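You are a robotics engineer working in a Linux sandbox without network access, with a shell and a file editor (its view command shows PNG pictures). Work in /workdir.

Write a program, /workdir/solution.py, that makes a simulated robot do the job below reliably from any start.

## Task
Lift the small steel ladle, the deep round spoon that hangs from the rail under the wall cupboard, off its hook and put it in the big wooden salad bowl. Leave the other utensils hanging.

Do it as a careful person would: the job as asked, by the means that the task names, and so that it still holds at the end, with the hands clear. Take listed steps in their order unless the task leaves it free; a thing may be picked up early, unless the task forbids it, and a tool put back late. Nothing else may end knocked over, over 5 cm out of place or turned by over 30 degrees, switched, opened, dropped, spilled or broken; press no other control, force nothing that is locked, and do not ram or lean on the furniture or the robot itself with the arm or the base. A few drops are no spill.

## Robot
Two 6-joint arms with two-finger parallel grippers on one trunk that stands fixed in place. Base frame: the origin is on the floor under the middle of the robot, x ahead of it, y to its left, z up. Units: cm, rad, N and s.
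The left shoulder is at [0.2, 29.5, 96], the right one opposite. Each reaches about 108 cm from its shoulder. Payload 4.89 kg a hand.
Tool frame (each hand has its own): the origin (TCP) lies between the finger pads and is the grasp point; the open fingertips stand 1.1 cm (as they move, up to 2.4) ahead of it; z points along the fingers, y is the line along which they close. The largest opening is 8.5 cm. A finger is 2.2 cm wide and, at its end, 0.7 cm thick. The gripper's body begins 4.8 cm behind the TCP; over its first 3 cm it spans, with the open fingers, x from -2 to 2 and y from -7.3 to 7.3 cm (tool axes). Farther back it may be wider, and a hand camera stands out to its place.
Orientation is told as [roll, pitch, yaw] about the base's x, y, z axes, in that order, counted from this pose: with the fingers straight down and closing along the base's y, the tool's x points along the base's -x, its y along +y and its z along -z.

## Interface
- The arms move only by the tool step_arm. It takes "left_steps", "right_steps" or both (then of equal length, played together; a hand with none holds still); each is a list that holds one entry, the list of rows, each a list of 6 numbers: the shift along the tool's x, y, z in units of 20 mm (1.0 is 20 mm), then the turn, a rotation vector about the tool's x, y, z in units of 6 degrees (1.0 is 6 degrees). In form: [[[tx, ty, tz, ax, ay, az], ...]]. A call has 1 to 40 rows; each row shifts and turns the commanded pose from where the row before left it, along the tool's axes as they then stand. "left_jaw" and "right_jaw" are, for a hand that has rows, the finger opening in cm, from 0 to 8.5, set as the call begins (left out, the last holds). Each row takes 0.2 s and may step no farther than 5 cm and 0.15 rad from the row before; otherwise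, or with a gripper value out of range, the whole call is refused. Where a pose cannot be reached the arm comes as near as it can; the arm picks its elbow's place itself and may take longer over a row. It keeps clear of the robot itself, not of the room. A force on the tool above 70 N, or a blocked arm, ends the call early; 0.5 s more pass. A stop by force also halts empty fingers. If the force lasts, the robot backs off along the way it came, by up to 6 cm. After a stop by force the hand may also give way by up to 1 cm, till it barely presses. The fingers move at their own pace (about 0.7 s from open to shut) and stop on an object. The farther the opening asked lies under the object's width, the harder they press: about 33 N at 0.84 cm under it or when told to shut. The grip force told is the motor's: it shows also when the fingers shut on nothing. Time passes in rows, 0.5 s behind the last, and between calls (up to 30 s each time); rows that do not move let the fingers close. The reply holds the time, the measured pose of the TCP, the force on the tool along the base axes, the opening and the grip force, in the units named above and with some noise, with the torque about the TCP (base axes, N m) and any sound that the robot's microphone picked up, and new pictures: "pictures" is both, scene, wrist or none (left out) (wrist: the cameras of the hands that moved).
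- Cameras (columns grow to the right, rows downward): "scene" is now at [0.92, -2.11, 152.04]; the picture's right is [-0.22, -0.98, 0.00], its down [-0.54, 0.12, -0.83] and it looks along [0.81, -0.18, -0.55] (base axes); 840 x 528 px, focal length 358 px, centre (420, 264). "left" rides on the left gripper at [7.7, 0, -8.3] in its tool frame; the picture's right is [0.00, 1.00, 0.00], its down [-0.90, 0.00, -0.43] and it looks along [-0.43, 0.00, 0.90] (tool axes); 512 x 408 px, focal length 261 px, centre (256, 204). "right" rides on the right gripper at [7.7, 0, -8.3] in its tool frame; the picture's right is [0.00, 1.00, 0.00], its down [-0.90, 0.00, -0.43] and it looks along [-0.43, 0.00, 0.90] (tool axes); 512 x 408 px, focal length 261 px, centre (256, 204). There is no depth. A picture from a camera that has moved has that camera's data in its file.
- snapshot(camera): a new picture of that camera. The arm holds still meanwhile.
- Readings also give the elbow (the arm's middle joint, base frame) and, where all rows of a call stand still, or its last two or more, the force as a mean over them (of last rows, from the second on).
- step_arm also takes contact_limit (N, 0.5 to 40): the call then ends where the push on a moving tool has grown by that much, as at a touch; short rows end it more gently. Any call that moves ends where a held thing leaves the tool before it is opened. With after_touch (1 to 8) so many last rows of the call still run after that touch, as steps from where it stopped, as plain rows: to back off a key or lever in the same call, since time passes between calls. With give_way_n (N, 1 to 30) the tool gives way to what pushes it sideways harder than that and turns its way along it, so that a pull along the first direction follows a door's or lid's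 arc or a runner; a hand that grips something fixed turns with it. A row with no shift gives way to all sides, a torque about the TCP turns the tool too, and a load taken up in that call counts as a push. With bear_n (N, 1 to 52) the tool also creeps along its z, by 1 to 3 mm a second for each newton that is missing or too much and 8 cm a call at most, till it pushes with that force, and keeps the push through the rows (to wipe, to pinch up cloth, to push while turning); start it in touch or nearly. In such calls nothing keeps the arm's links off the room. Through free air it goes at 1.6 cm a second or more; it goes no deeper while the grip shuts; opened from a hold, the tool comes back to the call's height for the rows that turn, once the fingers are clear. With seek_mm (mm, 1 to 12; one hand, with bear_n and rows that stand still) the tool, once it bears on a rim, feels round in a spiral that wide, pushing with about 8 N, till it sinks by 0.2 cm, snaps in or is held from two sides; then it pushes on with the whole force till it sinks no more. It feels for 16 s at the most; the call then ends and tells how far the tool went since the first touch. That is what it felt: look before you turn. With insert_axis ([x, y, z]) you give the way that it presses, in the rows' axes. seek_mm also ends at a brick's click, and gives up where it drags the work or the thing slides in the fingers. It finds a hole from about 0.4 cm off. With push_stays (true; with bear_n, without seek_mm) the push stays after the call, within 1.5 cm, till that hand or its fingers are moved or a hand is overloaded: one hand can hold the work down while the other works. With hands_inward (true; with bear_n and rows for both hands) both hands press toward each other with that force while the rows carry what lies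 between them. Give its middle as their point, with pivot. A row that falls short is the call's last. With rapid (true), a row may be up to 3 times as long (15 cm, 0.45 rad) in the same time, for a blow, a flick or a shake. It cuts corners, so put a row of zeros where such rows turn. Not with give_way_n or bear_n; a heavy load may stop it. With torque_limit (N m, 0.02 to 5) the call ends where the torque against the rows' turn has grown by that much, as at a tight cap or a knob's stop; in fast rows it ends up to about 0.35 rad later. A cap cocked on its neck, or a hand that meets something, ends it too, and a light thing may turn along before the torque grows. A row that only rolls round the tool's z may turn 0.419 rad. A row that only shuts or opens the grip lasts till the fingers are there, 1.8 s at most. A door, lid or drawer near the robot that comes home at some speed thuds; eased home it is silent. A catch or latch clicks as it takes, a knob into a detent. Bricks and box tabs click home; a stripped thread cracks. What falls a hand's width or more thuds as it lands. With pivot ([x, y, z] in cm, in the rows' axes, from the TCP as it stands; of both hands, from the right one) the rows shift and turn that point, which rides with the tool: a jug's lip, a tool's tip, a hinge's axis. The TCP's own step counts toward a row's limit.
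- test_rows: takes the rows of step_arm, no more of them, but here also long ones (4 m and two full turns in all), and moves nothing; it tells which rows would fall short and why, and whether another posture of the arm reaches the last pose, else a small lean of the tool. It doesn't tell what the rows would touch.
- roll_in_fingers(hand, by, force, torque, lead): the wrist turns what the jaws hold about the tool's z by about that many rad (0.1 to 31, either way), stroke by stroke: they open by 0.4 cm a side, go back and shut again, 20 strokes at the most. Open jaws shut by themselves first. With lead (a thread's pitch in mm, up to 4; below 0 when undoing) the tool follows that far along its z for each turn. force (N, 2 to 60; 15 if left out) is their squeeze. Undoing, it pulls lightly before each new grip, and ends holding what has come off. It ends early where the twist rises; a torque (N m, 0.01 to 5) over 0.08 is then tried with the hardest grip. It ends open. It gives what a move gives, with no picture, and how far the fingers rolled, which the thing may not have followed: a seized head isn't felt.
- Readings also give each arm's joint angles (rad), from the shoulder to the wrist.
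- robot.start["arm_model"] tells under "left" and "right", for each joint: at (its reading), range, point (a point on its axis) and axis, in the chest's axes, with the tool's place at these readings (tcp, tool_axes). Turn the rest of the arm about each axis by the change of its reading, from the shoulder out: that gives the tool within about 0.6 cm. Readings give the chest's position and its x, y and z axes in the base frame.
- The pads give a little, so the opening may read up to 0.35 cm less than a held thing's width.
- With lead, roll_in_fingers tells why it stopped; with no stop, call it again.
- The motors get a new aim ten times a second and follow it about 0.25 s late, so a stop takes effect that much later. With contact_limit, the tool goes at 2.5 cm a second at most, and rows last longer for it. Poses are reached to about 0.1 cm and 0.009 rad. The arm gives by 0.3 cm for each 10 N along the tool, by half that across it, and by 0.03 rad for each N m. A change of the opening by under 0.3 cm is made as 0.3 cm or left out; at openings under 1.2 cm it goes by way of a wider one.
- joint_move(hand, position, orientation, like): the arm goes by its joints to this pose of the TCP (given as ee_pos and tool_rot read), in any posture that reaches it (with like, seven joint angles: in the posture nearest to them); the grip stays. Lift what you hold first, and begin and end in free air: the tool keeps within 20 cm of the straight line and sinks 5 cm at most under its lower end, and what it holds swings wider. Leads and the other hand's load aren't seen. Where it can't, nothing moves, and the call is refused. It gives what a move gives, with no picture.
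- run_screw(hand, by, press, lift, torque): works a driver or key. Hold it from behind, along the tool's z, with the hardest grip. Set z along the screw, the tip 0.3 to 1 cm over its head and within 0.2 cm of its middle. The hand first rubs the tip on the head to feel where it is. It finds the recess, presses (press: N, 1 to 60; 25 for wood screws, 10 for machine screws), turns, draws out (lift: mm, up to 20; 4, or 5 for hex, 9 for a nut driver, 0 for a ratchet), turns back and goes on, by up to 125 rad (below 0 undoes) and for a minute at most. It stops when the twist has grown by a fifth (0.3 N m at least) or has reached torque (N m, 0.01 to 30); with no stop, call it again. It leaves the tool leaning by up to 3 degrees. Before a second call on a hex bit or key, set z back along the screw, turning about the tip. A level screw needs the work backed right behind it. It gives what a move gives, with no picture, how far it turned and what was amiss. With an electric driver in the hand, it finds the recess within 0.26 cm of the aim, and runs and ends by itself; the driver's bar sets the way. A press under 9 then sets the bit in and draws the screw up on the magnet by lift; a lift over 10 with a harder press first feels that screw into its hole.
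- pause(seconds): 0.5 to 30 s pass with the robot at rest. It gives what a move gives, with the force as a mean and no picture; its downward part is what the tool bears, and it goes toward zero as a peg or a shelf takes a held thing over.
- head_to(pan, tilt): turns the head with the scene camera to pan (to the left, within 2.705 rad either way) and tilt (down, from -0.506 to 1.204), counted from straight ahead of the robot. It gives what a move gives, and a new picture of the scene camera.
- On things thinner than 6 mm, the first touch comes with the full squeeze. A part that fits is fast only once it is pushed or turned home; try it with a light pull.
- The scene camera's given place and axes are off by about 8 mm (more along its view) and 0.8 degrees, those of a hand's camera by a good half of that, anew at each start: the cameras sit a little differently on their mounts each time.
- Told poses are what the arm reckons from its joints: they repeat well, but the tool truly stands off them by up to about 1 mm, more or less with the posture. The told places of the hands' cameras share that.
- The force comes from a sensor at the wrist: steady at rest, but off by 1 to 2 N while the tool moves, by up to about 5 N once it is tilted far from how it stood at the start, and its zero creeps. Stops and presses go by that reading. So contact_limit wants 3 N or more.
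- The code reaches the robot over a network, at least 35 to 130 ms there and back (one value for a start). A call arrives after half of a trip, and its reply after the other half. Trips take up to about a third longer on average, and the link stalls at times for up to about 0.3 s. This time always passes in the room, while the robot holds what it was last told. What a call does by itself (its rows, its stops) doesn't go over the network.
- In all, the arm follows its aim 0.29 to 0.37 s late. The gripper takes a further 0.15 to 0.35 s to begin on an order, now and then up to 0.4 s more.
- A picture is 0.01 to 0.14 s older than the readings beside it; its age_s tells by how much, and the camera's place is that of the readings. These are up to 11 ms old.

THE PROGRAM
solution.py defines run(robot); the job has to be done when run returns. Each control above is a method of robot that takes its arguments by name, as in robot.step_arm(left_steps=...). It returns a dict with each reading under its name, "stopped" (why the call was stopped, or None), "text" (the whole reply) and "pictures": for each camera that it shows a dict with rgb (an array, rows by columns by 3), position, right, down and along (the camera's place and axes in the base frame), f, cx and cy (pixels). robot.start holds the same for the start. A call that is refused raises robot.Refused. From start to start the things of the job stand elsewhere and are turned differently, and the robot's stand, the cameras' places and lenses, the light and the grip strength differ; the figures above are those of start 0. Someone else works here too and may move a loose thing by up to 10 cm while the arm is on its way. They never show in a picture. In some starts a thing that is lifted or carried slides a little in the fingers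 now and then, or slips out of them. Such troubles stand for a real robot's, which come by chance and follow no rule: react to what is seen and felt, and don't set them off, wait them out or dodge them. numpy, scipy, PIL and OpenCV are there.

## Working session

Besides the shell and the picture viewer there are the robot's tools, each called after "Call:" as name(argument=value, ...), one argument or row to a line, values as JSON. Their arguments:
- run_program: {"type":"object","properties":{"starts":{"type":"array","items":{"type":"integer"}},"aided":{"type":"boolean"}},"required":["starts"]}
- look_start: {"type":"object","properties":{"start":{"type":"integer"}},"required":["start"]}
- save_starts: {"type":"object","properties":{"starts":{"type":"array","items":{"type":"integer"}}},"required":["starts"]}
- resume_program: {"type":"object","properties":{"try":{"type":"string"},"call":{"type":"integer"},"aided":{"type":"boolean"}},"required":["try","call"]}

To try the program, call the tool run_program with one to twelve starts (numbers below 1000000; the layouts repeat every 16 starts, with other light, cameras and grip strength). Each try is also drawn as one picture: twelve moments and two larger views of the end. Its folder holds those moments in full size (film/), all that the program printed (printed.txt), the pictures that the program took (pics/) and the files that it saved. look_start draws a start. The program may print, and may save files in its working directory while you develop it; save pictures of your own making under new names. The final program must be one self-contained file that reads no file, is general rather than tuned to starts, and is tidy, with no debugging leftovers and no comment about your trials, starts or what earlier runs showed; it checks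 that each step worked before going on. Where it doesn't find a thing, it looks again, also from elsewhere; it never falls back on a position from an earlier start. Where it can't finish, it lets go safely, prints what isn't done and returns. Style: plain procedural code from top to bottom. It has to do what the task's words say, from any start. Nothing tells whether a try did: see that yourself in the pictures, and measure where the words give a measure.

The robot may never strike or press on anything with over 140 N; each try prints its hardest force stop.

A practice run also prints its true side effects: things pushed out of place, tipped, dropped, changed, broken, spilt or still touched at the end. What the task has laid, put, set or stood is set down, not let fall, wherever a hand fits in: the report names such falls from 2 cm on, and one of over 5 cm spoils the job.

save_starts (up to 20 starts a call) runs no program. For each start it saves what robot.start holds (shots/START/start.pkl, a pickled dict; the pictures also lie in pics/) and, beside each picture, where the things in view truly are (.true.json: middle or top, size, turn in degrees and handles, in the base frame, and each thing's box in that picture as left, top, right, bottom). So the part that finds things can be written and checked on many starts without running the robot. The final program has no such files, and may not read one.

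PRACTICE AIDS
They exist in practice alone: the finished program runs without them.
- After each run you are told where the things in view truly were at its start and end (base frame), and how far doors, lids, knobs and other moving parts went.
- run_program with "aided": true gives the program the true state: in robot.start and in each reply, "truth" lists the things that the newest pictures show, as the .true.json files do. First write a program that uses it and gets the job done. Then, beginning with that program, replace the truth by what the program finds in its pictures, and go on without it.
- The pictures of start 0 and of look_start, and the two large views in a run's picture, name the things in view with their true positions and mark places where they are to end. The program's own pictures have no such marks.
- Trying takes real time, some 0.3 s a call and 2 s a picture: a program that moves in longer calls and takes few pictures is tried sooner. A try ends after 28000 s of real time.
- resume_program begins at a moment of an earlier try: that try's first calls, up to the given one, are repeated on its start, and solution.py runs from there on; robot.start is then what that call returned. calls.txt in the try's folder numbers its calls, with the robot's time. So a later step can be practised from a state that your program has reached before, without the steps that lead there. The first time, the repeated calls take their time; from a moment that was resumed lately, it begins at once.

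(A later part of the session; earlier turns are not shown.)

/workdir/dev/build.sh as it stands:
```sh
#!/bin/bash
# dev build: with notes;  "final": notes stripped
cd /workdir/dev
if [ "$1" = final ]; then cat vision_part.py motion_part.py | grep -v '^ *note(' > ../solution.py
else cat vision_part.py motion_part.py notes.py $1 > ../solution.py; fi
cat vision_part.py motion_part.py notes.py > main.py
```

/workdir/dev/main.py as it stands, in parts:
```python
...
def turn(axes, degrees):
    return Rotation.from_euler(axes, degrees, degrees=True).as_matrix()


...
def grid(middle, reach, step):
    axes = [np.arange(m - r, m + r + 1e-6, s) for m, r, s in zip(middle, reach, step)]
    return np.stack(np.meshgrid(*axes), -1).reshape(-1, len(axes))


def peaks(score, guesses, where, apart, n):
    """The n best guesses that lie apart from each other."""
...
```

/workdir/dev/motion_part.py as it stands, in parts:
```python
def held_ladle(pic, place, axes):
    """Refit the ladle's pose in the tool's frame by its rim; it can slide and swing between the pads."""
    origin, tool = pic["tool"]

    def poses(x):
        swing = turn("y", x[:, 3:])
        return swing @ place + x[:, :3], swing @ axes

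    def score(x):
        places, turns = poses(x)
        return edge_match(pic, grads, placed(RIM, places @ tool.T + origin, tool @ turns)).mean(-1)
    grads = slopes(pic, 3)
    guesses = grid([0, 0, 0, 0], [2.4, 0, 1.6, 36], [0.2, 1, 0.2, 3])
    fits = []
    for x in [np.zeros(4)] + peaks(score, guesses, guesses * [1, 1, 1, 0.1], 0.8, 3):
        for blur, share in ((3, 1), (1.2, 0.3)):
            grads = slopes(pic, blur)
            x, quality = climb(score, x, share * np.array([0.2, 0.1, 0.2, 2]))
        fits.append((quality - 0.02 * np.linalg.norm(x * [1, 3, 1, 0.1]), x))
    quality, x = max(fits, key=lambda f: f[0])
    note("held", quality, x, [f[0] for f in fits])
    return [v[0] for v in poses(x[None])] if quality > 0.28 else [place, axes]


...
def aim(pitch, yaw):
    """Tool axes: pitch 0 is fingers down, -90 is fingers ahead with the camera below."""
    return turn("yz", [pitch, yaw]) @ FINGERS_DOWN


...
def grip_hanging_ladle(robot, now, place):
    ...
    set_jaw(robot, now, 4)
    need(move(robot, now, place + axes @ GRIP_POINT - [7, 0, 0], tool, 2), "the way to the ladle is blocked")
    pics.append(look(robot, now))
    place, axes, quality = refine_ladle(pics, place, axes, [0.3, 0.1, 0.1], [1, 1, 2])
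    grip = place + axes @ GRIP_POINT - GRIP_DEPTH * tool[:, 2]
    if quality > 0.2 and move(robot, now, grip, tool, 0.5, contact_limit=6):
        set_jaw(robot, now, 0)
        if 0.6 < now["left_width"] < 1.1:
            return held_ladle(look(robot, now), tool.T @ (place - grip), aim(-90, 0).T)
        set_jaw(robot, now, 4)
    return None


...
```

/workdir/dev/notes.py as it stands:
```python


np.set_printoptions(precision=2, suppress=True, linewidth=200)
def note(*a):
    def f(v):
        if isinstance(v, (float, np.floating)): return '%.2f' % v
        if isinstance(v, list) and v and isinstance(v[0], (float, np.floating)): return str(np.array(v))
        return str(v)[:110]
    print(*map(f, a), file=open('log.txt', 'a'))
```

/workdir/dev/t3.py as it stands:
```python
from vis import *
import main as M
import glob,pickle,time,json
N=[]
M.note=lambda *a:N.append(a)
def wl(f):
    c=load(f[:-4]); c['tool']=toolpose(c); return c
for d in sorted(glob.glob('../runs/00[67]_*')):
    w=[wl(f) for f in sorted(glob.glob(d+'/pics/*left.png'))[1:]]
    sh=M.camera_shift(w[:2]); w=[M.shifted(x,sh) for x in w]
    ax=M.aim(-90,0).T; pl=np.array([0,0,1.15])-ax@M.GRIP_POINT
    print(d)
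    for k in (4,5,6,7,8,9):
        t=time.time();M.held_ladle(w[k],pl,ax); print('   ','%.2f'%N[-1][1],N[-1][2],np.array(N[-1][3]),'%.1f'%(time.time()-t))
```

```bash
cd /workdir; cut -c1-190 runs/008_start13/log.txt; cat runs/008_start13/calls.txt | tr '\n' ';'; grep -h -E "^(held|touch|refine)" runs/008_start1[012]/log.txt
```

```text
move right [ 28 -42 135] [ 27.96 -41.96 135.02] [0.9 0.3 0. ] 8.52 0.20 None
move left [ 34  38 128] [ 33.97  37.94 127.95] [ 0.2 -0.1  0.1] 8.52 0.10 None
bowl 0.97 [44.55  1.92 98.25]
hanging 0.31 [ 87.72  -5.91 116.82] [0.02 0.04 0.31]
move left [ 48  22 124] [ 48.09  22.11 123.92] [ 0.8 -0.9  1.1] 8.52 0.00 None
move left [ 61.72  -2.91 120.57] [ 61.73  -2.88 120.66] [ 1.2 -1.3  1.1] 8.52 0.00 None
hanging 0.40 [ 87.32  -4.41 116.8 ] [0.03 0.4  0.4 ]
move left [ 74.32  -3.41 121.55] [ 74.29  -3.36 121.55] [ 1.5 -1.8  0.9] 8.52 0.00 None
hanging 0.40 [ 86.95  -4.78 115.96] [0.04 0.15 0.4 ]
refine 0.42 [ 87.71  -4.82 116.11] [ 0.76 -0.04  0.14  0.08 -1.92 -0.33]
jaw 4 4.04 0.10 None
move left [ 82.55  -4.84 120.92] [ 82.57  -4.89 120.87] [ 1.4 -1.5  1.3] 4.04 0.10 None
refine 0.41 [ 87.45  -4.81 116.1 ] [-0.26  0.01 -0.01  0.26  1.6   0.65]
move left [ 88.28  -4.83 120.86] [ 88.34  -4.84 120.82] [ 2.  -1.1  1.2] 4.04 0.10 None
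jaw 0 0.75 29.50 None
held 0.41 [-0.01 -0.05 -0.08 -0.42] [0.41 0.41 0.36 0.37]
move left [ 88.37  -4.82 121.46] [ 88.36  -4.82 121.41] [ 1.8 -1.3  0.2] 0.75 30.10 None
move left [ 86.27  -4.82 123.21] [ 86.21  -4.82 123.23] [ 1.8 -2.1  0.4] 0.75 29.80 None
move left [ 84.37  -4.82 123.21] [ 84.39  -4.81 123.21] [ 2.2 -1.6  0.6] 0.75 29.80 None
move left [ 78.37  -5.32 117.91] [ 78.36  -5.32 117.94] [ 1.7 -1.7  0.6] 0.75 29.30 None
move left [ 64.37  -4.82 116.91] [ 64.43  -4.79 116.89] [ 2.1 -2.4  0. ] 0.75 30.00 None
move left [ 46.15   1.96 112.61] [ 46.11   2.09 112.65] [ 0.9 -0.5 -0.1] 0.75 29.50 None
held 0.33 [-0.12  0.11  0.44 -0.5 ] [0.33 0.33 0.33 0.32]
bowl 0.92 [44.55  1.92 98.24]
bowl 0.34 [44.71  2.73 97.06]
move left [ 46.03   2.66 102.77] [ 45.96   2.68 102.75] [ 0.1 -0.5  0.3] 0.75 29.70 None
move left [46.03  2.66 88.77] [46.28  2.67 90.21] [ 0.4 -0.3  0.2] 0.75 29.60 stopped in row 34 (left hand): the force on the tool changed by as much as was asked; the commanded pose now l
touch [ 0.25  0.01 -0.56]
jaw 3 3.04 0.10 None
move left [ 46.28   2.67 112.21] [ 46.26   2.61 112.21] [ 0.5 -0.1  0.9] 3.04 0.00 None
move left [ 34  38 128] [ 33.82  37.91 127.98] [-0.6  1.   0.3] 8.52 0.00 None
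1 2.6 s step_arm;2 4.8 s step_arm;3 6.0 s head_to;4 7.2 s head_to;5 10.8 s step_arm;6 13.4 s step_arm;7 15.1 s step_arm;8 15.3 s test_rows;9 16.9 s step_arm;10 17.8 s step_arm;11 20.4 s step_arm;12 22.1 s step_arm;13 22.9 s step_arm;14 26.3 s step_arm;15 28.2 s step_arm;16 29.0 s step_arm;17 30.3 s step_arm;18 33.0 s step_arm;19 35.0 s step_arm;20 36.8 s step_arm;21 39.1 s step_arm;22 41.7 s step_arm;23 42.6 s step_arm;24 43.9 s head_to;25 45.7 s step_arm;26 53.0 s step_arm;27 54.6 s step_arm;28 57.7 s step_arm;29 58.5 s step_arm;30 62.0 s step_arm;31 63.0 s head_to;refine 0.44 [ 92.61   5.19 116.17] [-0.05  0.03 -0.03  0.31 -0.3   1.43]
refine 0.44 [ 92.67   5.18 116.17] [ 0.06 -0.01 -0.   -0.06 -0.27  0.03]
held 0.39 [-0.02  0.05 -0.15  0.17] [0.39 0.39 0.22 0.25]
held 0.41 [ 0.16 -0.02 -0.2   1.28] [0.41 0.41 0.32 0.26]
touch [-0.07  0.02  0.48]
refine 0.36 [ 92.61  -0.03 116.11] [ 0.36  0.03 -0.11 -0.3  -2.25 -0.55]
refine 0.34 [ 92.54   0.01 116.1 ] [-0.06  0.04 -0.    0.13  0.37  0.53]
held 0.39 [0.02 0.04 0.06 0.52] [0.39 0.39 0.26 0.36]
held 0.37 [0.01 0.08 0.03 0.38] [0.37 0.37 0.37 0.29]
touch [ 0.19  0.03 -0.12]
refine 0.39 [ 92.61   0.19 116.16] [ 0.15  0.02 -0.02  0.43 -0.56  1.83]
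refine 0.39 [ 92.75   0.21 116.17] [ 0.14  0.02  0.01  0.06  0.69 -1.  ]
held 0.36 [ 0.05 -0.05 -0.33  0.01] [0.36 0.36 0.24 0.31]
held 0.32 [ 0.08 -0.08  0.12 -0.88] [0.32 0.32 0.32 0.32]
touch [ 0.19 -0.1  -0.02]
```

```bash
cd /workdir/dev; python3 - <<'E'
s=open('motion_part.py').read()
s=s.replace('''        swing = turn("y", x[:, 3:])
''','''        swing = turn("yx", x[:, 3:])
''')
s=s.replace('''    guesses = grid([0, 0, 0, 0], [2.4, 0, 1.6, 36], [0.2, 1, 0.2, 3])''','''    guesses = grid([0] * 5, [2.4, 0, 1.6, 36, 0], [0.2, 1, 0.2, 3, 1])''')
s=s.replace('''[np.zeros(4)] + peaks(score, guesses, guesses * [1, 1, 1, 0.1], 0.8, 3)''','''[np.zeros(5)] + peaks(score, guesses, guesses * [1, 1, 1, 0.1, 0], 0.8, 3)''')
s=s.replace('''np.array([0.2, 0.1, 0.2, 2])''','''np.array([0.2, 0.1, 0.2, 2, 2])''')
s=s.replace('''x * [1, 3, 1, 0.1]), x''','''x * [1, 3, 1, 0.1, 0.1]), x''')
s=s.replace('''tool.T @ (place - grip), aim(-90, 0).T)''','''tool.T @ (place - grip), tool.T)''')
open('motion_part.py','w').write(s)
E
./build.sh; python3 t3.py | sed -n '22,42p'
```

```text
../runs/007_start16
    0.41 [-0.01 -0.26  0.    1.03 -4.43] [0.41 0.26 0.21 0.25] 0.3
    0.36 [ 0.02 -0.13 -0.06  0.7  -3.77] [0.36 0.32 0.36 0.21] 0.3
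    0.43 [ 0.11 -0.2  -0.13  1.2  -4.6 ] [0.43 0.37 0.42 0.29] 0.3
    0.47 [ 0.06 -0.24 -0.07  0.86 -5.25] [0.47 0.47 0.34 0.25] 0.3
    0.44 [ 0.12 -0.2  -0.12  1.23 -4.32] [0.44 0.44 0.44 0.28] 0.3
    0.41 [ 0.01 -0.22 -0.21  3.46 -5.08] [0.41 0.21 0.23 0.41] 0.3
../runs/007_start18
    0.41 [ 0.11 -0.29 -0.09 -0.64 -8.4 ] [0.33 0.33 0.15 0.41] 0.3
    0.38 [ 0.15 -0.38 -0.06 -0.22 -7.55] [0.38 0.38 0.3  0.31] 0.3
    0.46 [ 0.14 -0.26 -0.04  0.46 -7.44] [0.46 0.46 0.29 0.46] 0.3
    0.34 [ 0.04 -0.45  0.24  0.16 -7.09] [0.34 0.21 0.34 0.22] 0.3
    0.45 [ 0.18 -0.39 -0.07  0.22 -7.53] [0.45 0.35 0.45 0.26] 0.3
    0.41 [ 0.11 -0.33 -0.23  4.1  -9.65] [0.41 0.19 0.29 0.41] 0.3
../runs/007_start3
    0.35 [-0.08  0.22  0.39 -0.93 -3.35] [0.35 0.35 0.29 0.23] 0.2
    0.34 [-0.    0.1   0.22  0.16 -4.1 ] [0.34 0.24 0.34 0.25] 0.3
    0.43 [ 0.17 -0.02 -0.11  0.91 -0.23] [0.43 0.43 0.26 0.25] 0.3
    0.46 [ 0.07 -0.01 -0.01  1.11 -0.22] [0.46 0.46 0.46 0.31] 0.3
    0.41 [ 0.14 -0.06 -0.09  0.53  0.44] [0.41 0.41 0.41 0.32] 0.2
    0.42 [-0.   -0.04 -0.28  4.17 -0.36] [0.42 0.42 0.24 0.27] 0.3
```

Call:
run_program(
  starts=[14,15,17,19,20,21,22,23,24,25,26,27],
)

```text
start 14: the program ran to its end; ended at 62 s after 31 calls; force stops 0; side effects: none; picture: runs/009_start14/film.png
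truly, at the start (base frame, cm): small ladle middle [87.5, 0.2, 122.6], turned -90.0 degrees; wooden salad bowl middle [44.7, 9.0, 91.5], turned -90.0 degrees; paper towel box door middle [72.6, 11.9, 134.3], turned to 0.0 degrees (shut 0.0, open 100.0); first screen leaf middle [65.4, -9.0, 105.5], turned to 0.0 degrees (shut 0.0, open 165.0)
truly, at the end (base frame, cm): small ladle middle [47.4, 9.1, 91.7], turned -90.0 degrees; wooden salad bowl middle [44.7, 9.0, 91.5], turned -90.0 degrees
truly, parts that move: paper towel box door turns from 0 (shut) to 100 (open) degrees: 0 at the start, 0 to 0 on the way, 0 at the end; first screen leaf turns from 0 (shut) to 165 (open) degrees: 0 at the start, 0 to 0 on the way, 0 at the end; ninth rack link turns from 0 (shut) to 85 (open) degrees: -0 at the start, -0 to -0 on the way, -0 at the end; eighth rack link turns from 0 (shut) to 85 (open) degrees: -0 at the start, -0 to -0 on the way, -0 at the end; silicone tipped tongs arm turns from 0 (shut) to 12 (open) degrees: -0 at the start, -0 to -0 on the way, -0 at the end; seventh rack link turns from 0 (shut) to 85 (open) degrees: 0 at the start, 0 to 0 on the way, 0 at the end; sixth rack link turns from 0 (shut) to 85 (open) degrees: -0 at the start, -0 to -0 on the way, -0 at the end; fifth rack link turns from 0 (shut) to 85 (open) degrees: -0 at the start, -0 to -0 on the way, -0 at the end

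start 15: the program ran to its end; ended at 61 s after 31 calls; force stops 0; side effects: none; picture: runs/009_start15/film.png
truly, at the start (base frame, cm): small ladle middle [87.5, 0.2, 122.6], turned -90.0 degrees; wooden salad bowl middle [47.0, 6.6, 91.5], turned -6.0 degrees; paper towel box door middle [72.6, 11.9, 134.3], turned to 0.0 degrees (shut 0.0, open 100.0); first screen leaf middle [65.4, -9.0, 105.5], turned to 0.0 degrees (shut 0.0, open 165.0); paper towel middle [76.7, 11.5, 129.7], its own corners [[78.7, 19.0, 127.7], [78.4, 4.0, 127.7], [73.4, 4.0, 130.1], [73.4, 19.0, 130.1]], 74% lying open
truly, at the end (base frame, cm): small ladle middle [49.7, 6.4, 91.7], turned -90.0 degrees; wooden salad bowl middle [47.0, 6.6, 91.5], turned -6.0 degrees
truly, parts that move: paper towel box door turns from 0 (shut) to 100 (open) degrees: 0 at the start, 0 to 0 on the way, 0 at the end; first screen leaf turns from 0 (shut) to 165 (open) degrees: 0 at the start, 0 to 0 on the way, 0 at the end; ninth rack link turns from 0 (shut) to 85 (open) degrees: -0 at the start, -0 to -0 on the way, -0 at the end; eighth rack link turns from 0 (shut) to 85 (open) degrees: -0 at the start, -0 to -0 on the way, -0 at the end; silicone tipped tongs arm turns from 0 (shut) to 12 (open) degrees: -0 at the start, -0 to -0 on the way, -0 at the end; seventh rack link turns from 0 (shut) to 85 (open) degrees: 0 at the start, 0 to 0 on the way, 0 at the end; sixth rack link turns from 0 (shut) to 85 (open) degrees: -0 at the start, -0 to -0 on the way, -0 at the end; fifth rack link turns from 0 (shut) to 85 (open) degrees: -0 at the start, -0 to -0 on the way, -0 at the end

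start 17: the program ran to its end; ended at 65 s after 31 calls; force stops 0; side effects: none; picture: runs/009_start17/film.png
truly, at the start (base frame, cm): small ladle middle [87.5, 0.2, 122.6], turned -90.0 degrees; wooden salad bowl middle [47.0, 9.0, 91.5], turned -90.0 degrees; paper towel box door middle [72.6, 12.0, 134.3], turned to 0.0 degrees (shut 0.0, open 100.0); first screen leaf middle [65.4, -9.0, 105.5], turned to 0.0 degrees (shut 0.0, open 165.0); paper towel middle [76.7, 11.5, 129.7], its own corners [[78.7, 19.0, 127.7], [78.4, 4.0, 127.7], [73.4, 4.0, 130.1], [73.4, 19.0, 130.1]], 74% lying open
truly, at the end (base frame, cm): small ladle middle [49.9, 8.7, 91.8], turned -90.0 degrees; wooden salad bowl middle [47.0, 9.0, 91.5], turned -90.0 degrees
truly, parts that move: paper towel box door turns from 0 (shut) to 100 (open) degrees: 0 at the start, 0 to 0 on the way, 0 at the end; first screen leaf turns from 0 (shut) to 165 (open) degrees: 0 at the start, 0 to 0 on the way, 0 at the end; ninth rack link turns from 0 (shut) to 85 (open) degrees: -0 at the start, -0 to -0 on the way, -0 at the end; eighth rack link turns from 0 (shut) to 85 (open) degrees: -0 at the start, -0 to -0 on the way, -0 at the end; silicone tipped tongs arm turns from 0 (shut) to 12 (open) degrees: -0 at the start, -0 to -0 on the way, -0 at the end; seventh rack link turns from 0 (shut) to 85 (open) degrees: 0 at the start, 0 to 0 on the way, 0 at the end; sixth rack link turns from 0 (shut) to 85 (open) degrees: -0 at the start, -0 to -0 on the way, -0 at the end; second screen leaf turns from 0 (shut) to 85 (open) degrees: 0 at the start, 0 to 0 on the way, 0 at the end

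start 19: the program ran to its end; ended at 65 s after 31 calls; force stops 0; side effects: none; picture: runs/009_start19/film.png
truly, at the start (base frame, cm): small ladle middle [92.5, 0.2, 122.6], turned -90.0 degrees; wooden salad bowl middle [51.2, 9.0, 91.5], turned -90.0 degrees; first screen leaf middle [70.4, -9.0, 105.5], turned to 0.0 degrees (shut 0.0, open 165.0)
truly, at the end (base frame, cm): small ladle middle [53.3, 8.7, 91.3], turned -90.0 degrees; wooden salad bowl middle [51.2, 9.0, 91.5], turned -90.0 degrees
truly, parts that move: first screen leaf turns from 0 (shut) to 165 (open) degrees: 0 at the start, 0 to 0 on the way, 0 at the end; paper towel box door turns from 0 (shut) to 100 (open) degrees: 0 at the start, 0 to 0 on the way, 0 at the end; ninth rack link turns from 0 (shut) to 85 (open) degrees: -0 at the start, -0 to -0 on the way, -0 at the end; eighth rack link turns from 0 (shut) to 85 (open) degrees: -0 at the start, -0 to -0 on the way, -0 at the end; seventh rack link turns from 0 (shut) to 85 (open) degrees: 0 at the start, 0 to 0 on the way, 0 at the end; second screen leaf turns from 0 (shut) to 85 (open) degrees: 0 at the start, 0 to 0 on the way, 0 at the end; silicone tipped tongs arm turns from 0 (shut) to 12 (open) degrees: -0 at the start, -0 to -0 on the way, -0 at the end; third screen leaf turns from 0 (shut) to 165 (open) degrees: -0 at the start, -0 to -0 on the way, -0 at the end

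start 20: the program ran to its end; ended at 62 s after 31 calls; force stops 0; side effects: none; picture: runs/009_start20/film.png
truly, at the start (base frame, cm): small ladle middle [92.5, -4.8, 122.6], turned -90.0 degrees; wooden salad bowl middle [51.0, 4.0, 91.5], turned -90.0 degrees; paper towel box door middle [77.6, 6.9, 134.3], turned to 0.0 degrees (shut 0.0, open 100.0)
truly, at the end (base frame, cm): small ladle middle [53.4, 4.3, 91.5], turned -91.0 degrees; wooden salad bowl middle [51.0, 4.0, 91.5], turned -90.0 degrees
truly, parts that move: paper towel box door turns from 0 (shut) to 100 (open) degrees: 0 at the start, 0 to 0 on the way, 0 at the end; ninth rack link turns from 0 (shut) to 85 (open) degrees: -0 at the start, -0 to -0 on the way, -0 at the end; eighth rack link turns from 0 (shut) to 85 (open) degrees: -0 at the start, -0 to -0 on the way, -0 at the end; seventh rack link turns from 0 (shut) to 85 (open) degrees: 0 at the start, 0 to 0 on the way, 0 at the end; sixth rack link turns from 0 (shut) to 85 (open) degrees: -0 at the start, -0 to -0 on the way, -0 at the end; first screen leaf turns from 0 (shut) to 165 (open) degrees: 0 at the start, 0 to 0 on the way, 0 at the end; second screen leaf turns from 0 (shut) to 85 (open) degrees: 0 at the start, 0 to 0 on the way, 0 at the end; silicone tipped tongs arm turns from 0 (shut) to 12 (open) degrees: -0 at the start, -0 to -0 on the way, -0 at the end

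start 21: the program ran to its end; ended at 62 s after 31 calls; force stops 0; side effects: none; picture: runs/009_start21/film.png
truly, at the start (base frame, cm): small ladle middle [92.5, 0.2, 122.6], turned -90.0 degrees; wooden salad bowl middle [51.3, 9.0, 91.5], turned -90.0 degrees; paper towel box door middle [77.6, 11.9, 134.3], turned to 0.0 degrees (shut 0.0, open 100.0)
truly, at the end (base frame, cm): small ladle middle [53.9, 8.9, 91.6], turned -90.0 degrees; wooden salad bowl middle [51.3, 9.0, 91.5], turned -90.0 degrees
truly, parts that move: paper towel box door turns from 0 (shut) to 100 (open) degrees: 0 at the start, 0 to 0 on the way, 0 at the end; first screen leaf turns from 0 (shut) to 165 (open) degrees: 0 at the start, 0 to 0 on the way, 0 at the end; ninth rack link turns from 0 (shut) to 85 (open) degrees: -0 at the start, -0 to -0 on the way, -0 at the end; eighth rack link turns from 0 (shut) to 85 (open) degrees: -0 at the start, -0 to -0 on the way, -0 at the end; seventh rack link turns from 0 (shut) to 85 (open) degrees: 0 at the start, 0 to 0 on the way, 0 at the end; second screen leaf turns from 0 (shut) to 85 (open) degrees: 0 at the start, 0 to 0 on the way, 0 at the end; silicone tipped tongs arm turns from 0 (shut) to 12 (open) degrees: -0 at the start, -0 to -0 on the way, -0 at the end; third screen leaf turns from 0 (shut) to 165 (open) degrees: -0 at the start, -0 to -0 on the way, -0 at the end

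start 22: the program ran to its end; ended at 62 s after 31 calls; force stops 0; side effects: none; picture: runs/009_start22/film.png
truly, at the start (base frame, cm): small ladle middle [87.5, 0.2, 122.6], turned -90.0 degrees; wooden salad bowl middle [46.2, 9.0, 91.5], turned -90.0 degrees; first screen leaf middle [65.4, -9.0, 105.5], turned to 0.0 degrees (shut 0.0, open 165.0); paper towel box door middle [72.6, 11.9, 134.3], turned to 0.0 degrees (shut 0.0, open 100.0)
truly, at the end (base frame, cm): small ladle middle [49.0, 8.7, 91.7], turned -90.0 degrees; wooden salad bowl middle [46.2, 9.0, 91.5], turned -90.0 degrees
truly, parts that move: first screen leaf turns from 0 (shut) to 165 (open) degrees: 0 at the start, 0 to 0 on the way, 0 at the end; paper towel box door turns from 0 (shut) to 100 (open) degrees: 0 at the start, 0 to 0 on the way, 0 at the end; ninth rack link turns from 0 (shut) to 85 (open) degrees: -0 at the start, -0 to -0 on the way, -0 at the end; eighth rack link turns from 0 (shut) to 85 (open) degrees: -0 at the start, -0 to -0 on the way, -0 at the end; silicone tipped tongs arm turns from 0 (shut) to 12 (open) degrees: -0 at the start, -0 to -0 on the way, -0 at the end; seventh rack link turns from 0 (shut) to 85 (open) degrees: 0 at the start, 0 to 0 on the way, 0 at the end; sixth rack link turns from 0 (shut) to 85 (open) degrees: -0 at the start, -0 to -0 on the way, -0 at the end; second screen leaf turns from 0 (shut) to 85 (open) degrees: 0 at the start, 0 to 0 on the way, 0 at the end

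start 23: the program ran to its end; ended at 66 s after 31 calls; force stops 0; side effects: none; picture: runs/009_start23/film.png
truly, at the start (base frame, cm): small ladle middle [92.5, -4.8, 122.6], turned -90.0 degrees; wooden salad bowl middle [57.0, 8.1, 91.5], turned -90.0 degrees; paper towel box door middle [77.6, 6.9, 134.3], turned to 0.0 degrees (shut 0.0, open 100.0); first screen leaf middle [70.4, -14.0, 105.5], turned to 0.0 degrees (shut 0.0, open 165.0)
truly, at the end (base frame, cm): small ladle middle [59.8, 8.2, 91.8], turned -88.0 degrees; wooden salad bowl middle [57.0, 8.1, 91.5], turned -90.0 degrees
truly, parts that move: paper towel box door turns from 0 (shut) to 100 (open) degrees: 0 at the start, 0 to 0 on the way, 0 at the end; first screen leaf turns from 0 (shut) to 165 (open) degrees: 0 at the start, 0 to 0 on the way, 0 at the end; ninth rack link turns from 0 (shut) to 85 (open) degrees: -0 at the start, -0 to -0 on the way, -0 at the end; eighth rack link turns from 0 (shut) to 85 (open) degrees: -0 at the start, -0 to -0 on the way, -0 at the end; seventh rack link turns from 0 (shut) to 85 (open) degrees: 0 at the start, 0 to 0 on the way, 0 at the end; sixth rack link turns from 0 (shut) to 85 (open) degrees: -0 at the start, -0 to -0 on the way, -0 at the end; fifth rack link turns from 0 (shut) to 85 (open) degrees: -0 at the start, -0 to -0 on the way, -0 at the end; second screen leaf turns from 0 (shut) to 85 (open) degrees: 0 at the start, 0 to 0 on the way, 0 at the end

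start 24: the program ran to its end; ended at 63 s after 31 calls; force stops 0; side effects: none; picture: runs/009_start24/film.png
truly, at the start (base frame, cm): small ladle middle [92.5, 0.2, 122.6], turned -90.0 degrees; wooden salad bowl middle [51.3, 12.5, 91.5], turned -176.0 degrees; paper towel box door middle [77.6, 12.0, 134.3], turned to 0.0 degrees (shut 0.0, open 100.0); first screen leaf middle [70.4, -9.0, 105.5], turned to 0.0 degrees (shut 0.0, open 165.0)
truly, at the end (base frame, cm): small ladle middle [53.9, 12.9, 91.6], turned -90.0 degrees; wooden salad bowl middle [51.3, 12.5, 91.5], turned -176.0 degrees
truly, parts that move: paper towel box door turns from 0 (shut) to 100 (open) degrees: 0 at the start, 0 to 0 on the way, 0 at the end; first screen leaf turns from 0 (shut) to 165 (open) degrees: 0 at the start, 0 to 0 on the way, 0 at the end; ninth rack link turns from 0 (shut) to 85 (open) degrees: -0 at the start, -0 to -0 on the way, -0 at the end; eighth rack link turns from 0 (shut) to 85 (open) degrees: -0 at the start, -0 to -0 on the way, -0 at the end; seventh rack link turns from 0 (shut) to 85 (open) degrees: 0 at the start, 0 to 0 on the way, 0 at the end; second screen leaf turns from 0 (shut) to 85 (open) degrees: 0 at the start, 0 to 0 on the way, 0 at the end; silicone tipped tongs arm turns from 0 (shut) to 12 (open) degrees: -0 at the start, -0 to -0 on the way, -0 at the end; third screen leaf turns from 0 (shut) to 165 (open) degrees: -0 at the start, -0 to -0 on the way, -0 at the end

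start 25: the program ran to its end; ended at 63 s after 31 calls; force stops 0; side effects: none; picture: runs/009_start25/film.png
truly, at the start (base frame, cm): small ladle middle [92.5, -4.8, 122.6], turned -90.0 degrees; wooden salad bowl middle [52.1, 7.0, 91.5], turned 101.0 degrees; paper towel box door middle [77.6, 6.9, 134.3], turned to 0.0 degrees (shut 0.0, open 100.0)
truly, at the end (base frame, cm): small ladle middle [55.0, 6.9, 91.8], turned -90.0 degrees; wooden salad bowl middle [52.1, 7.0, 91.5], turned 101.0 degrees
truly, parts that move: paper towel box door turns from 0 (shut) to 100 (open) degrees: 0 at the start, 0 to 0 on the way, 0 at the end; ninth rack link turns from 0 (shut) to 85 (open) degrees: -0 at the start, -0 to -0 on the way, -0 at the end; eighth rack link turns from 0 (shut) to 85 (open) degrees: -0 at the start, -0 to -0 on the way, -0 at the end; seventh rack link turns from 0 (shut) to 85 (open) degrees: 0 at the start, 0 to 0 on the way, 0 at the end; sixth rack link turns from 0 (shut) to 85 (open) degrees: -0 at the start, -0 to -0 on the way, -0 at the end; first screen leaf turns from 0 (shut) to 165 (open) degrees: 0 at the start, 0 to 0 on the way, 0 at the end; second screen leaf turns from 0 (shut) to 85 (open) degrees: 0 at the start, 0 to 0 on the way, 0 at the end; silicone tipped tongs arm turns from 0 (shut) to 12 (open) degrees: -0 at the start, -0 to -0 on the way, -0 at the end

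start 26: the program ran to its end; ended at 61 s after 31 calls; force stops 0; side effects: none; picture: runs/009_start26/film.png
truly, at the start (base frame, cm): small ladle middle [92.5, 5.2, 122.6], turned -90.0 degrees; wooden salad bowl middle [51.6, 14.0, 91.5], turned -90.0 degrees; first screen leaf middle [70.4, -4.0, 105.5], turned to 0.0 degrees (shut 0.0, open 165.0)
truly, at the end (base frame, cm): small ladle middle [54.4, 14.1, 91.7], turned -92.0 degrees; wooden salad bowl middle [51.6, 14.0, 91.5], turned -90.0 degrees
truly, parts that move: first screen leaf turns from 0 (shut) to 165 (open) degrees: 0 at the start, 0 to 0 on the way, 0 at the end; paper towel box door turns from 0 (shut) to 100 (open) degrees: 0 at the start, 0 to 0 on the way, 0 at the end; ninth rack link turns from 0 (shut) to 85 (open) degrees: -0 at the start, -0 to -0 on the way, -0 at the end; second screen leaf turns from 0 (shut) to 85 (open) degrees: 0 at the start, 0 to 0 on the way, 0 at the end; silicone tipped tongs arm turns from 0 (shut) to 12 (open) degrees: -0 at the start, -0 to -0 on the way, -0 at the end; third screen leaf turns from 0 (shut) to 165 (open) degrees: -0 at the start, -0 to -0 on the way, -0 at the end; eighth rack link turns from 0 (shut) to 85 (open) degrees: -0 at the start, -0 to -0 on the way, -0 at the end; seventh rack link turns from 0 (shut) to 85 (open) degrees: 0 at the start, 0 to 0 on the way, 0 at the end

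start 27: the program ran to its end; ended at 63 s after 31 calls; force stops 0; side effects: none; picture: runs/009_start27/film.png
truly, at the start (base frame, cm): small ladle middle [92.5, 0.2, 122.6], turned -90.0 degrees; wooden salad bowl middle [50.7, 9.7, 91.5], turned -81.0 degrees; paper towel box door middle [77.6, 11.9, 134.3], turned to 0.0 degrees (shut 0.0, open 100.0); first screen leaf middle [70.4, -9.0, 105.5], turned to 0.0 degrees (shut 0.0, open 165.0)
truly, at the end (base frame, cm): small ladle middle [53.2, 9.4, 91.5], turned -90.0 degrees; wooden salad bowl middle [50.7, 9.7, 91.5], turned -81.0 degrees
truly, parts that move: paper towel box door turns from 0 (shut) to 100 (open) degrees: 0 at the start, 0 to 0 on the way, 0 at the end; first screen leaf turns from 0 (shut) to 165 (open) degrees: 0 at the start, 0 to 0 on the way, 0 at the end; ninth rack link turns from 0 (shut) to 85 (open) degrees: -0 at the start, -0 to -0 on the way, -0 at the end; eighth rack link turns from 0 (shut) to 85 (open) degrees: -0 at the start, -0 to -0 on the way, -0 at the end; seventh rack link turns from 0 (shut) to 85 (open) degrees: 0 at the start, 0 to 0 on the way, 0 at the end; second screen leaf turns from 0 (shut) to 85 (open) degrees: 0 at the start, 0 to 0 on the way, 0 at the end; silicone tipped tongs arm turns from 0 (shut) to 12 (open) degrees: -0 at the start, -0 to -0 on the way, -0 at the end; third screen leaf turns from 0 (shut) to 165 (open) degrees: -0 at the start, -0 to -0 on the way, -0 at the end
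```

```bash
cd /workdir; for d in runs/009_*; do echo $d $(grep -E "^(held|touch|jaw 0)" $d/log.txt | sed -E 's/\] \[.*//; s/None//'); done; grep -h "^bowl" runs/009_*/log.txt | paste - - -
```

```text
runs/009_start14 jaw 0 0.76 30.50 held 0.47 [ 0.01 0.02 -0.32 0.18 -2.1 held 0.50 [ 0.12 -0.03 -0.17 -0.2 0.59 touch [-0. -0. 0.08]
runs/009_start15 jaw 0 0.76 43.60 held 0.41 [-0.04 -0.09 0.11 0.37 0.14 held 0.42 [0.03 0.07 0. 0.22 0.45 touch [ 0.09 0.13 -0.12]
runs/009_start17 jaw 0 0.77 38.90 held 0.38 [-0.07 0.09 0.36 -1.29 -1.41 held 0.39 [ 0.2 -0.04 -0.19 3. 0.57 touch [ 0.02 -0.15 -0.12]
runs/009_start19 jaw 0 0.78 23.90 held 0.34 [-0.14 0.27 0.53 -1.69 -4.56 held 0.35 [-0.06 0.15 0.17 0.25 2.06 touch [-0.08 0.11 -0.85]
runs/009_start20 jaw 0 0.75 34.60 held 0.41 [ 0.03 -0.03 0.1 0.37 0.15 held 0.36 [-0.07 -0.05 0.15 -0.84 -1.24 touch [-0.07 0.04 -0.32]
runs/009_start21 jaw 0 0.75 31.60 held 0.41 [-0.15 0. 0.2 0.37 0.14 held 0.44 [ 0.09 -0.06 -0.13 0.48 -0.6 touch [ 0.04 -0.05 -0.11]
runs/009_start22 jaw 0 0.77 21.70 held 0.40 [ 0.07 -0.02 -0.04 0.24 -0.77 held 0.47 [ 0.04 0.05 -0.08 -0.03 3.15 touch [ 0.08 -0.14 -0.33]
runs/009_start23 jaw 0 0.75 28.10 held 0.40 [-0.01 -0.04 -0.33 0.39 -1.13 held 0.31 [ 0.28 -0.11 0.08 0.9 -1.64 touch [-0.15 0.08 -0.04]
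runs/009_start24 jaw 0 0.77 25.80 held 0.38 [-0.04 -0.01 0.01 0.32 -3.47 held 0.40 [ 0.04 0.03 -0.02 0.38 1.58 touch [-0.14 0.03 -0.07]
runs/009_start25 jaw 0 0.76 28.80 held 0.41 [-0.03 0.02 -0.16 0.63 -0.29 held 0.42 [-0.02 0. 0.06 -0.08 -0.18 touch [ 0.12 -0.04 0.05]
runs/009_start26 jaw 0 0.75 32.60 held 0.39 [-0.11 0.23 0.05 -0.86 0.06 held 0.41 [ 0.38 -0.05 -0.45 0.83 1.17 touch [-0.01 0.02 -0.08]
runs/009_start27 jaw 0 0.76 41.80 held 0.39 [-0.09 -0.06 0.2 1.59 -1.93 held 0.31 [-0.13 0.26 0.26 -2.24 0.37 touch [-0.08 0.09 -0.37]
bowl 1.00 [46.51  9.16 95.25]	bowl 0.95 [46.51  9.16 95.25]	bowl 0.21 [44.36  8.97 96.97]
bowl 0.92 [46.93  5.45 98.14]	bowl 0.83 [46.9   5.47 98.1 ]	bowl 0.31 [46.73  6.28 97.11]
bowl 0.96 [46.96  7.81 97.4 ]	bowl 0.91 [46.15  7.51 98.08]	bowl 0.41 [46.92  8.86 97.04]
bowl 0.83 [51.    8.3  97.37]	bowl 0.73 [50.99  8.3  97.35]	bowl 0.27 [50.84  8.75 97.2 ]
bowl 0.90 [50.29  3.41 96.73]	bowl 0.85 [50.32  3.42 96.68]	bowl 0.31 [50.66  3.93 97.03]
bowl 0.84 [51.25  8.76 97.45]	bowl 0.73 [51.24  8.76 97.42]	bowl 0.32 [50.75  8.81 97.2 ]
bowl 0.98 [44.64  9.35 98.48]	bowl 0.91 [44.62  9.34 98.5 ]	bowl 0.35 [45.94  8.84 97.09]
bowl 0.80 [56.43  8.78 97.42]	bowl 0.70 [56.41  8.77 97.39]	bowl 0.24 [56.9   8.01 96.96]
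bowl 0.83 [50.73 13.36 97.15]	bowl 0.72 [50.78 13.36 97.14]	bowl 0.34 [51.05 12.78 97.08]
bowl 0.82 [53.41  7.   96.52]	bowl 0.72 [53.38  7.01 96.54]	bowl 0.26 [52.03  6.84 96.97]
bowl 0.90 [50.95 14.05 95.89]	bowl 0.83 [50.96 14.05 95.88]	bowl 0.32 [51.42 13.89 97.09]
bowl 0.84 [49.41  9.99 98.23]	bowl 0.73 [49.41  9.99 98.2 ]	bowl 0.28 [50.53  9.5  97.03]
```

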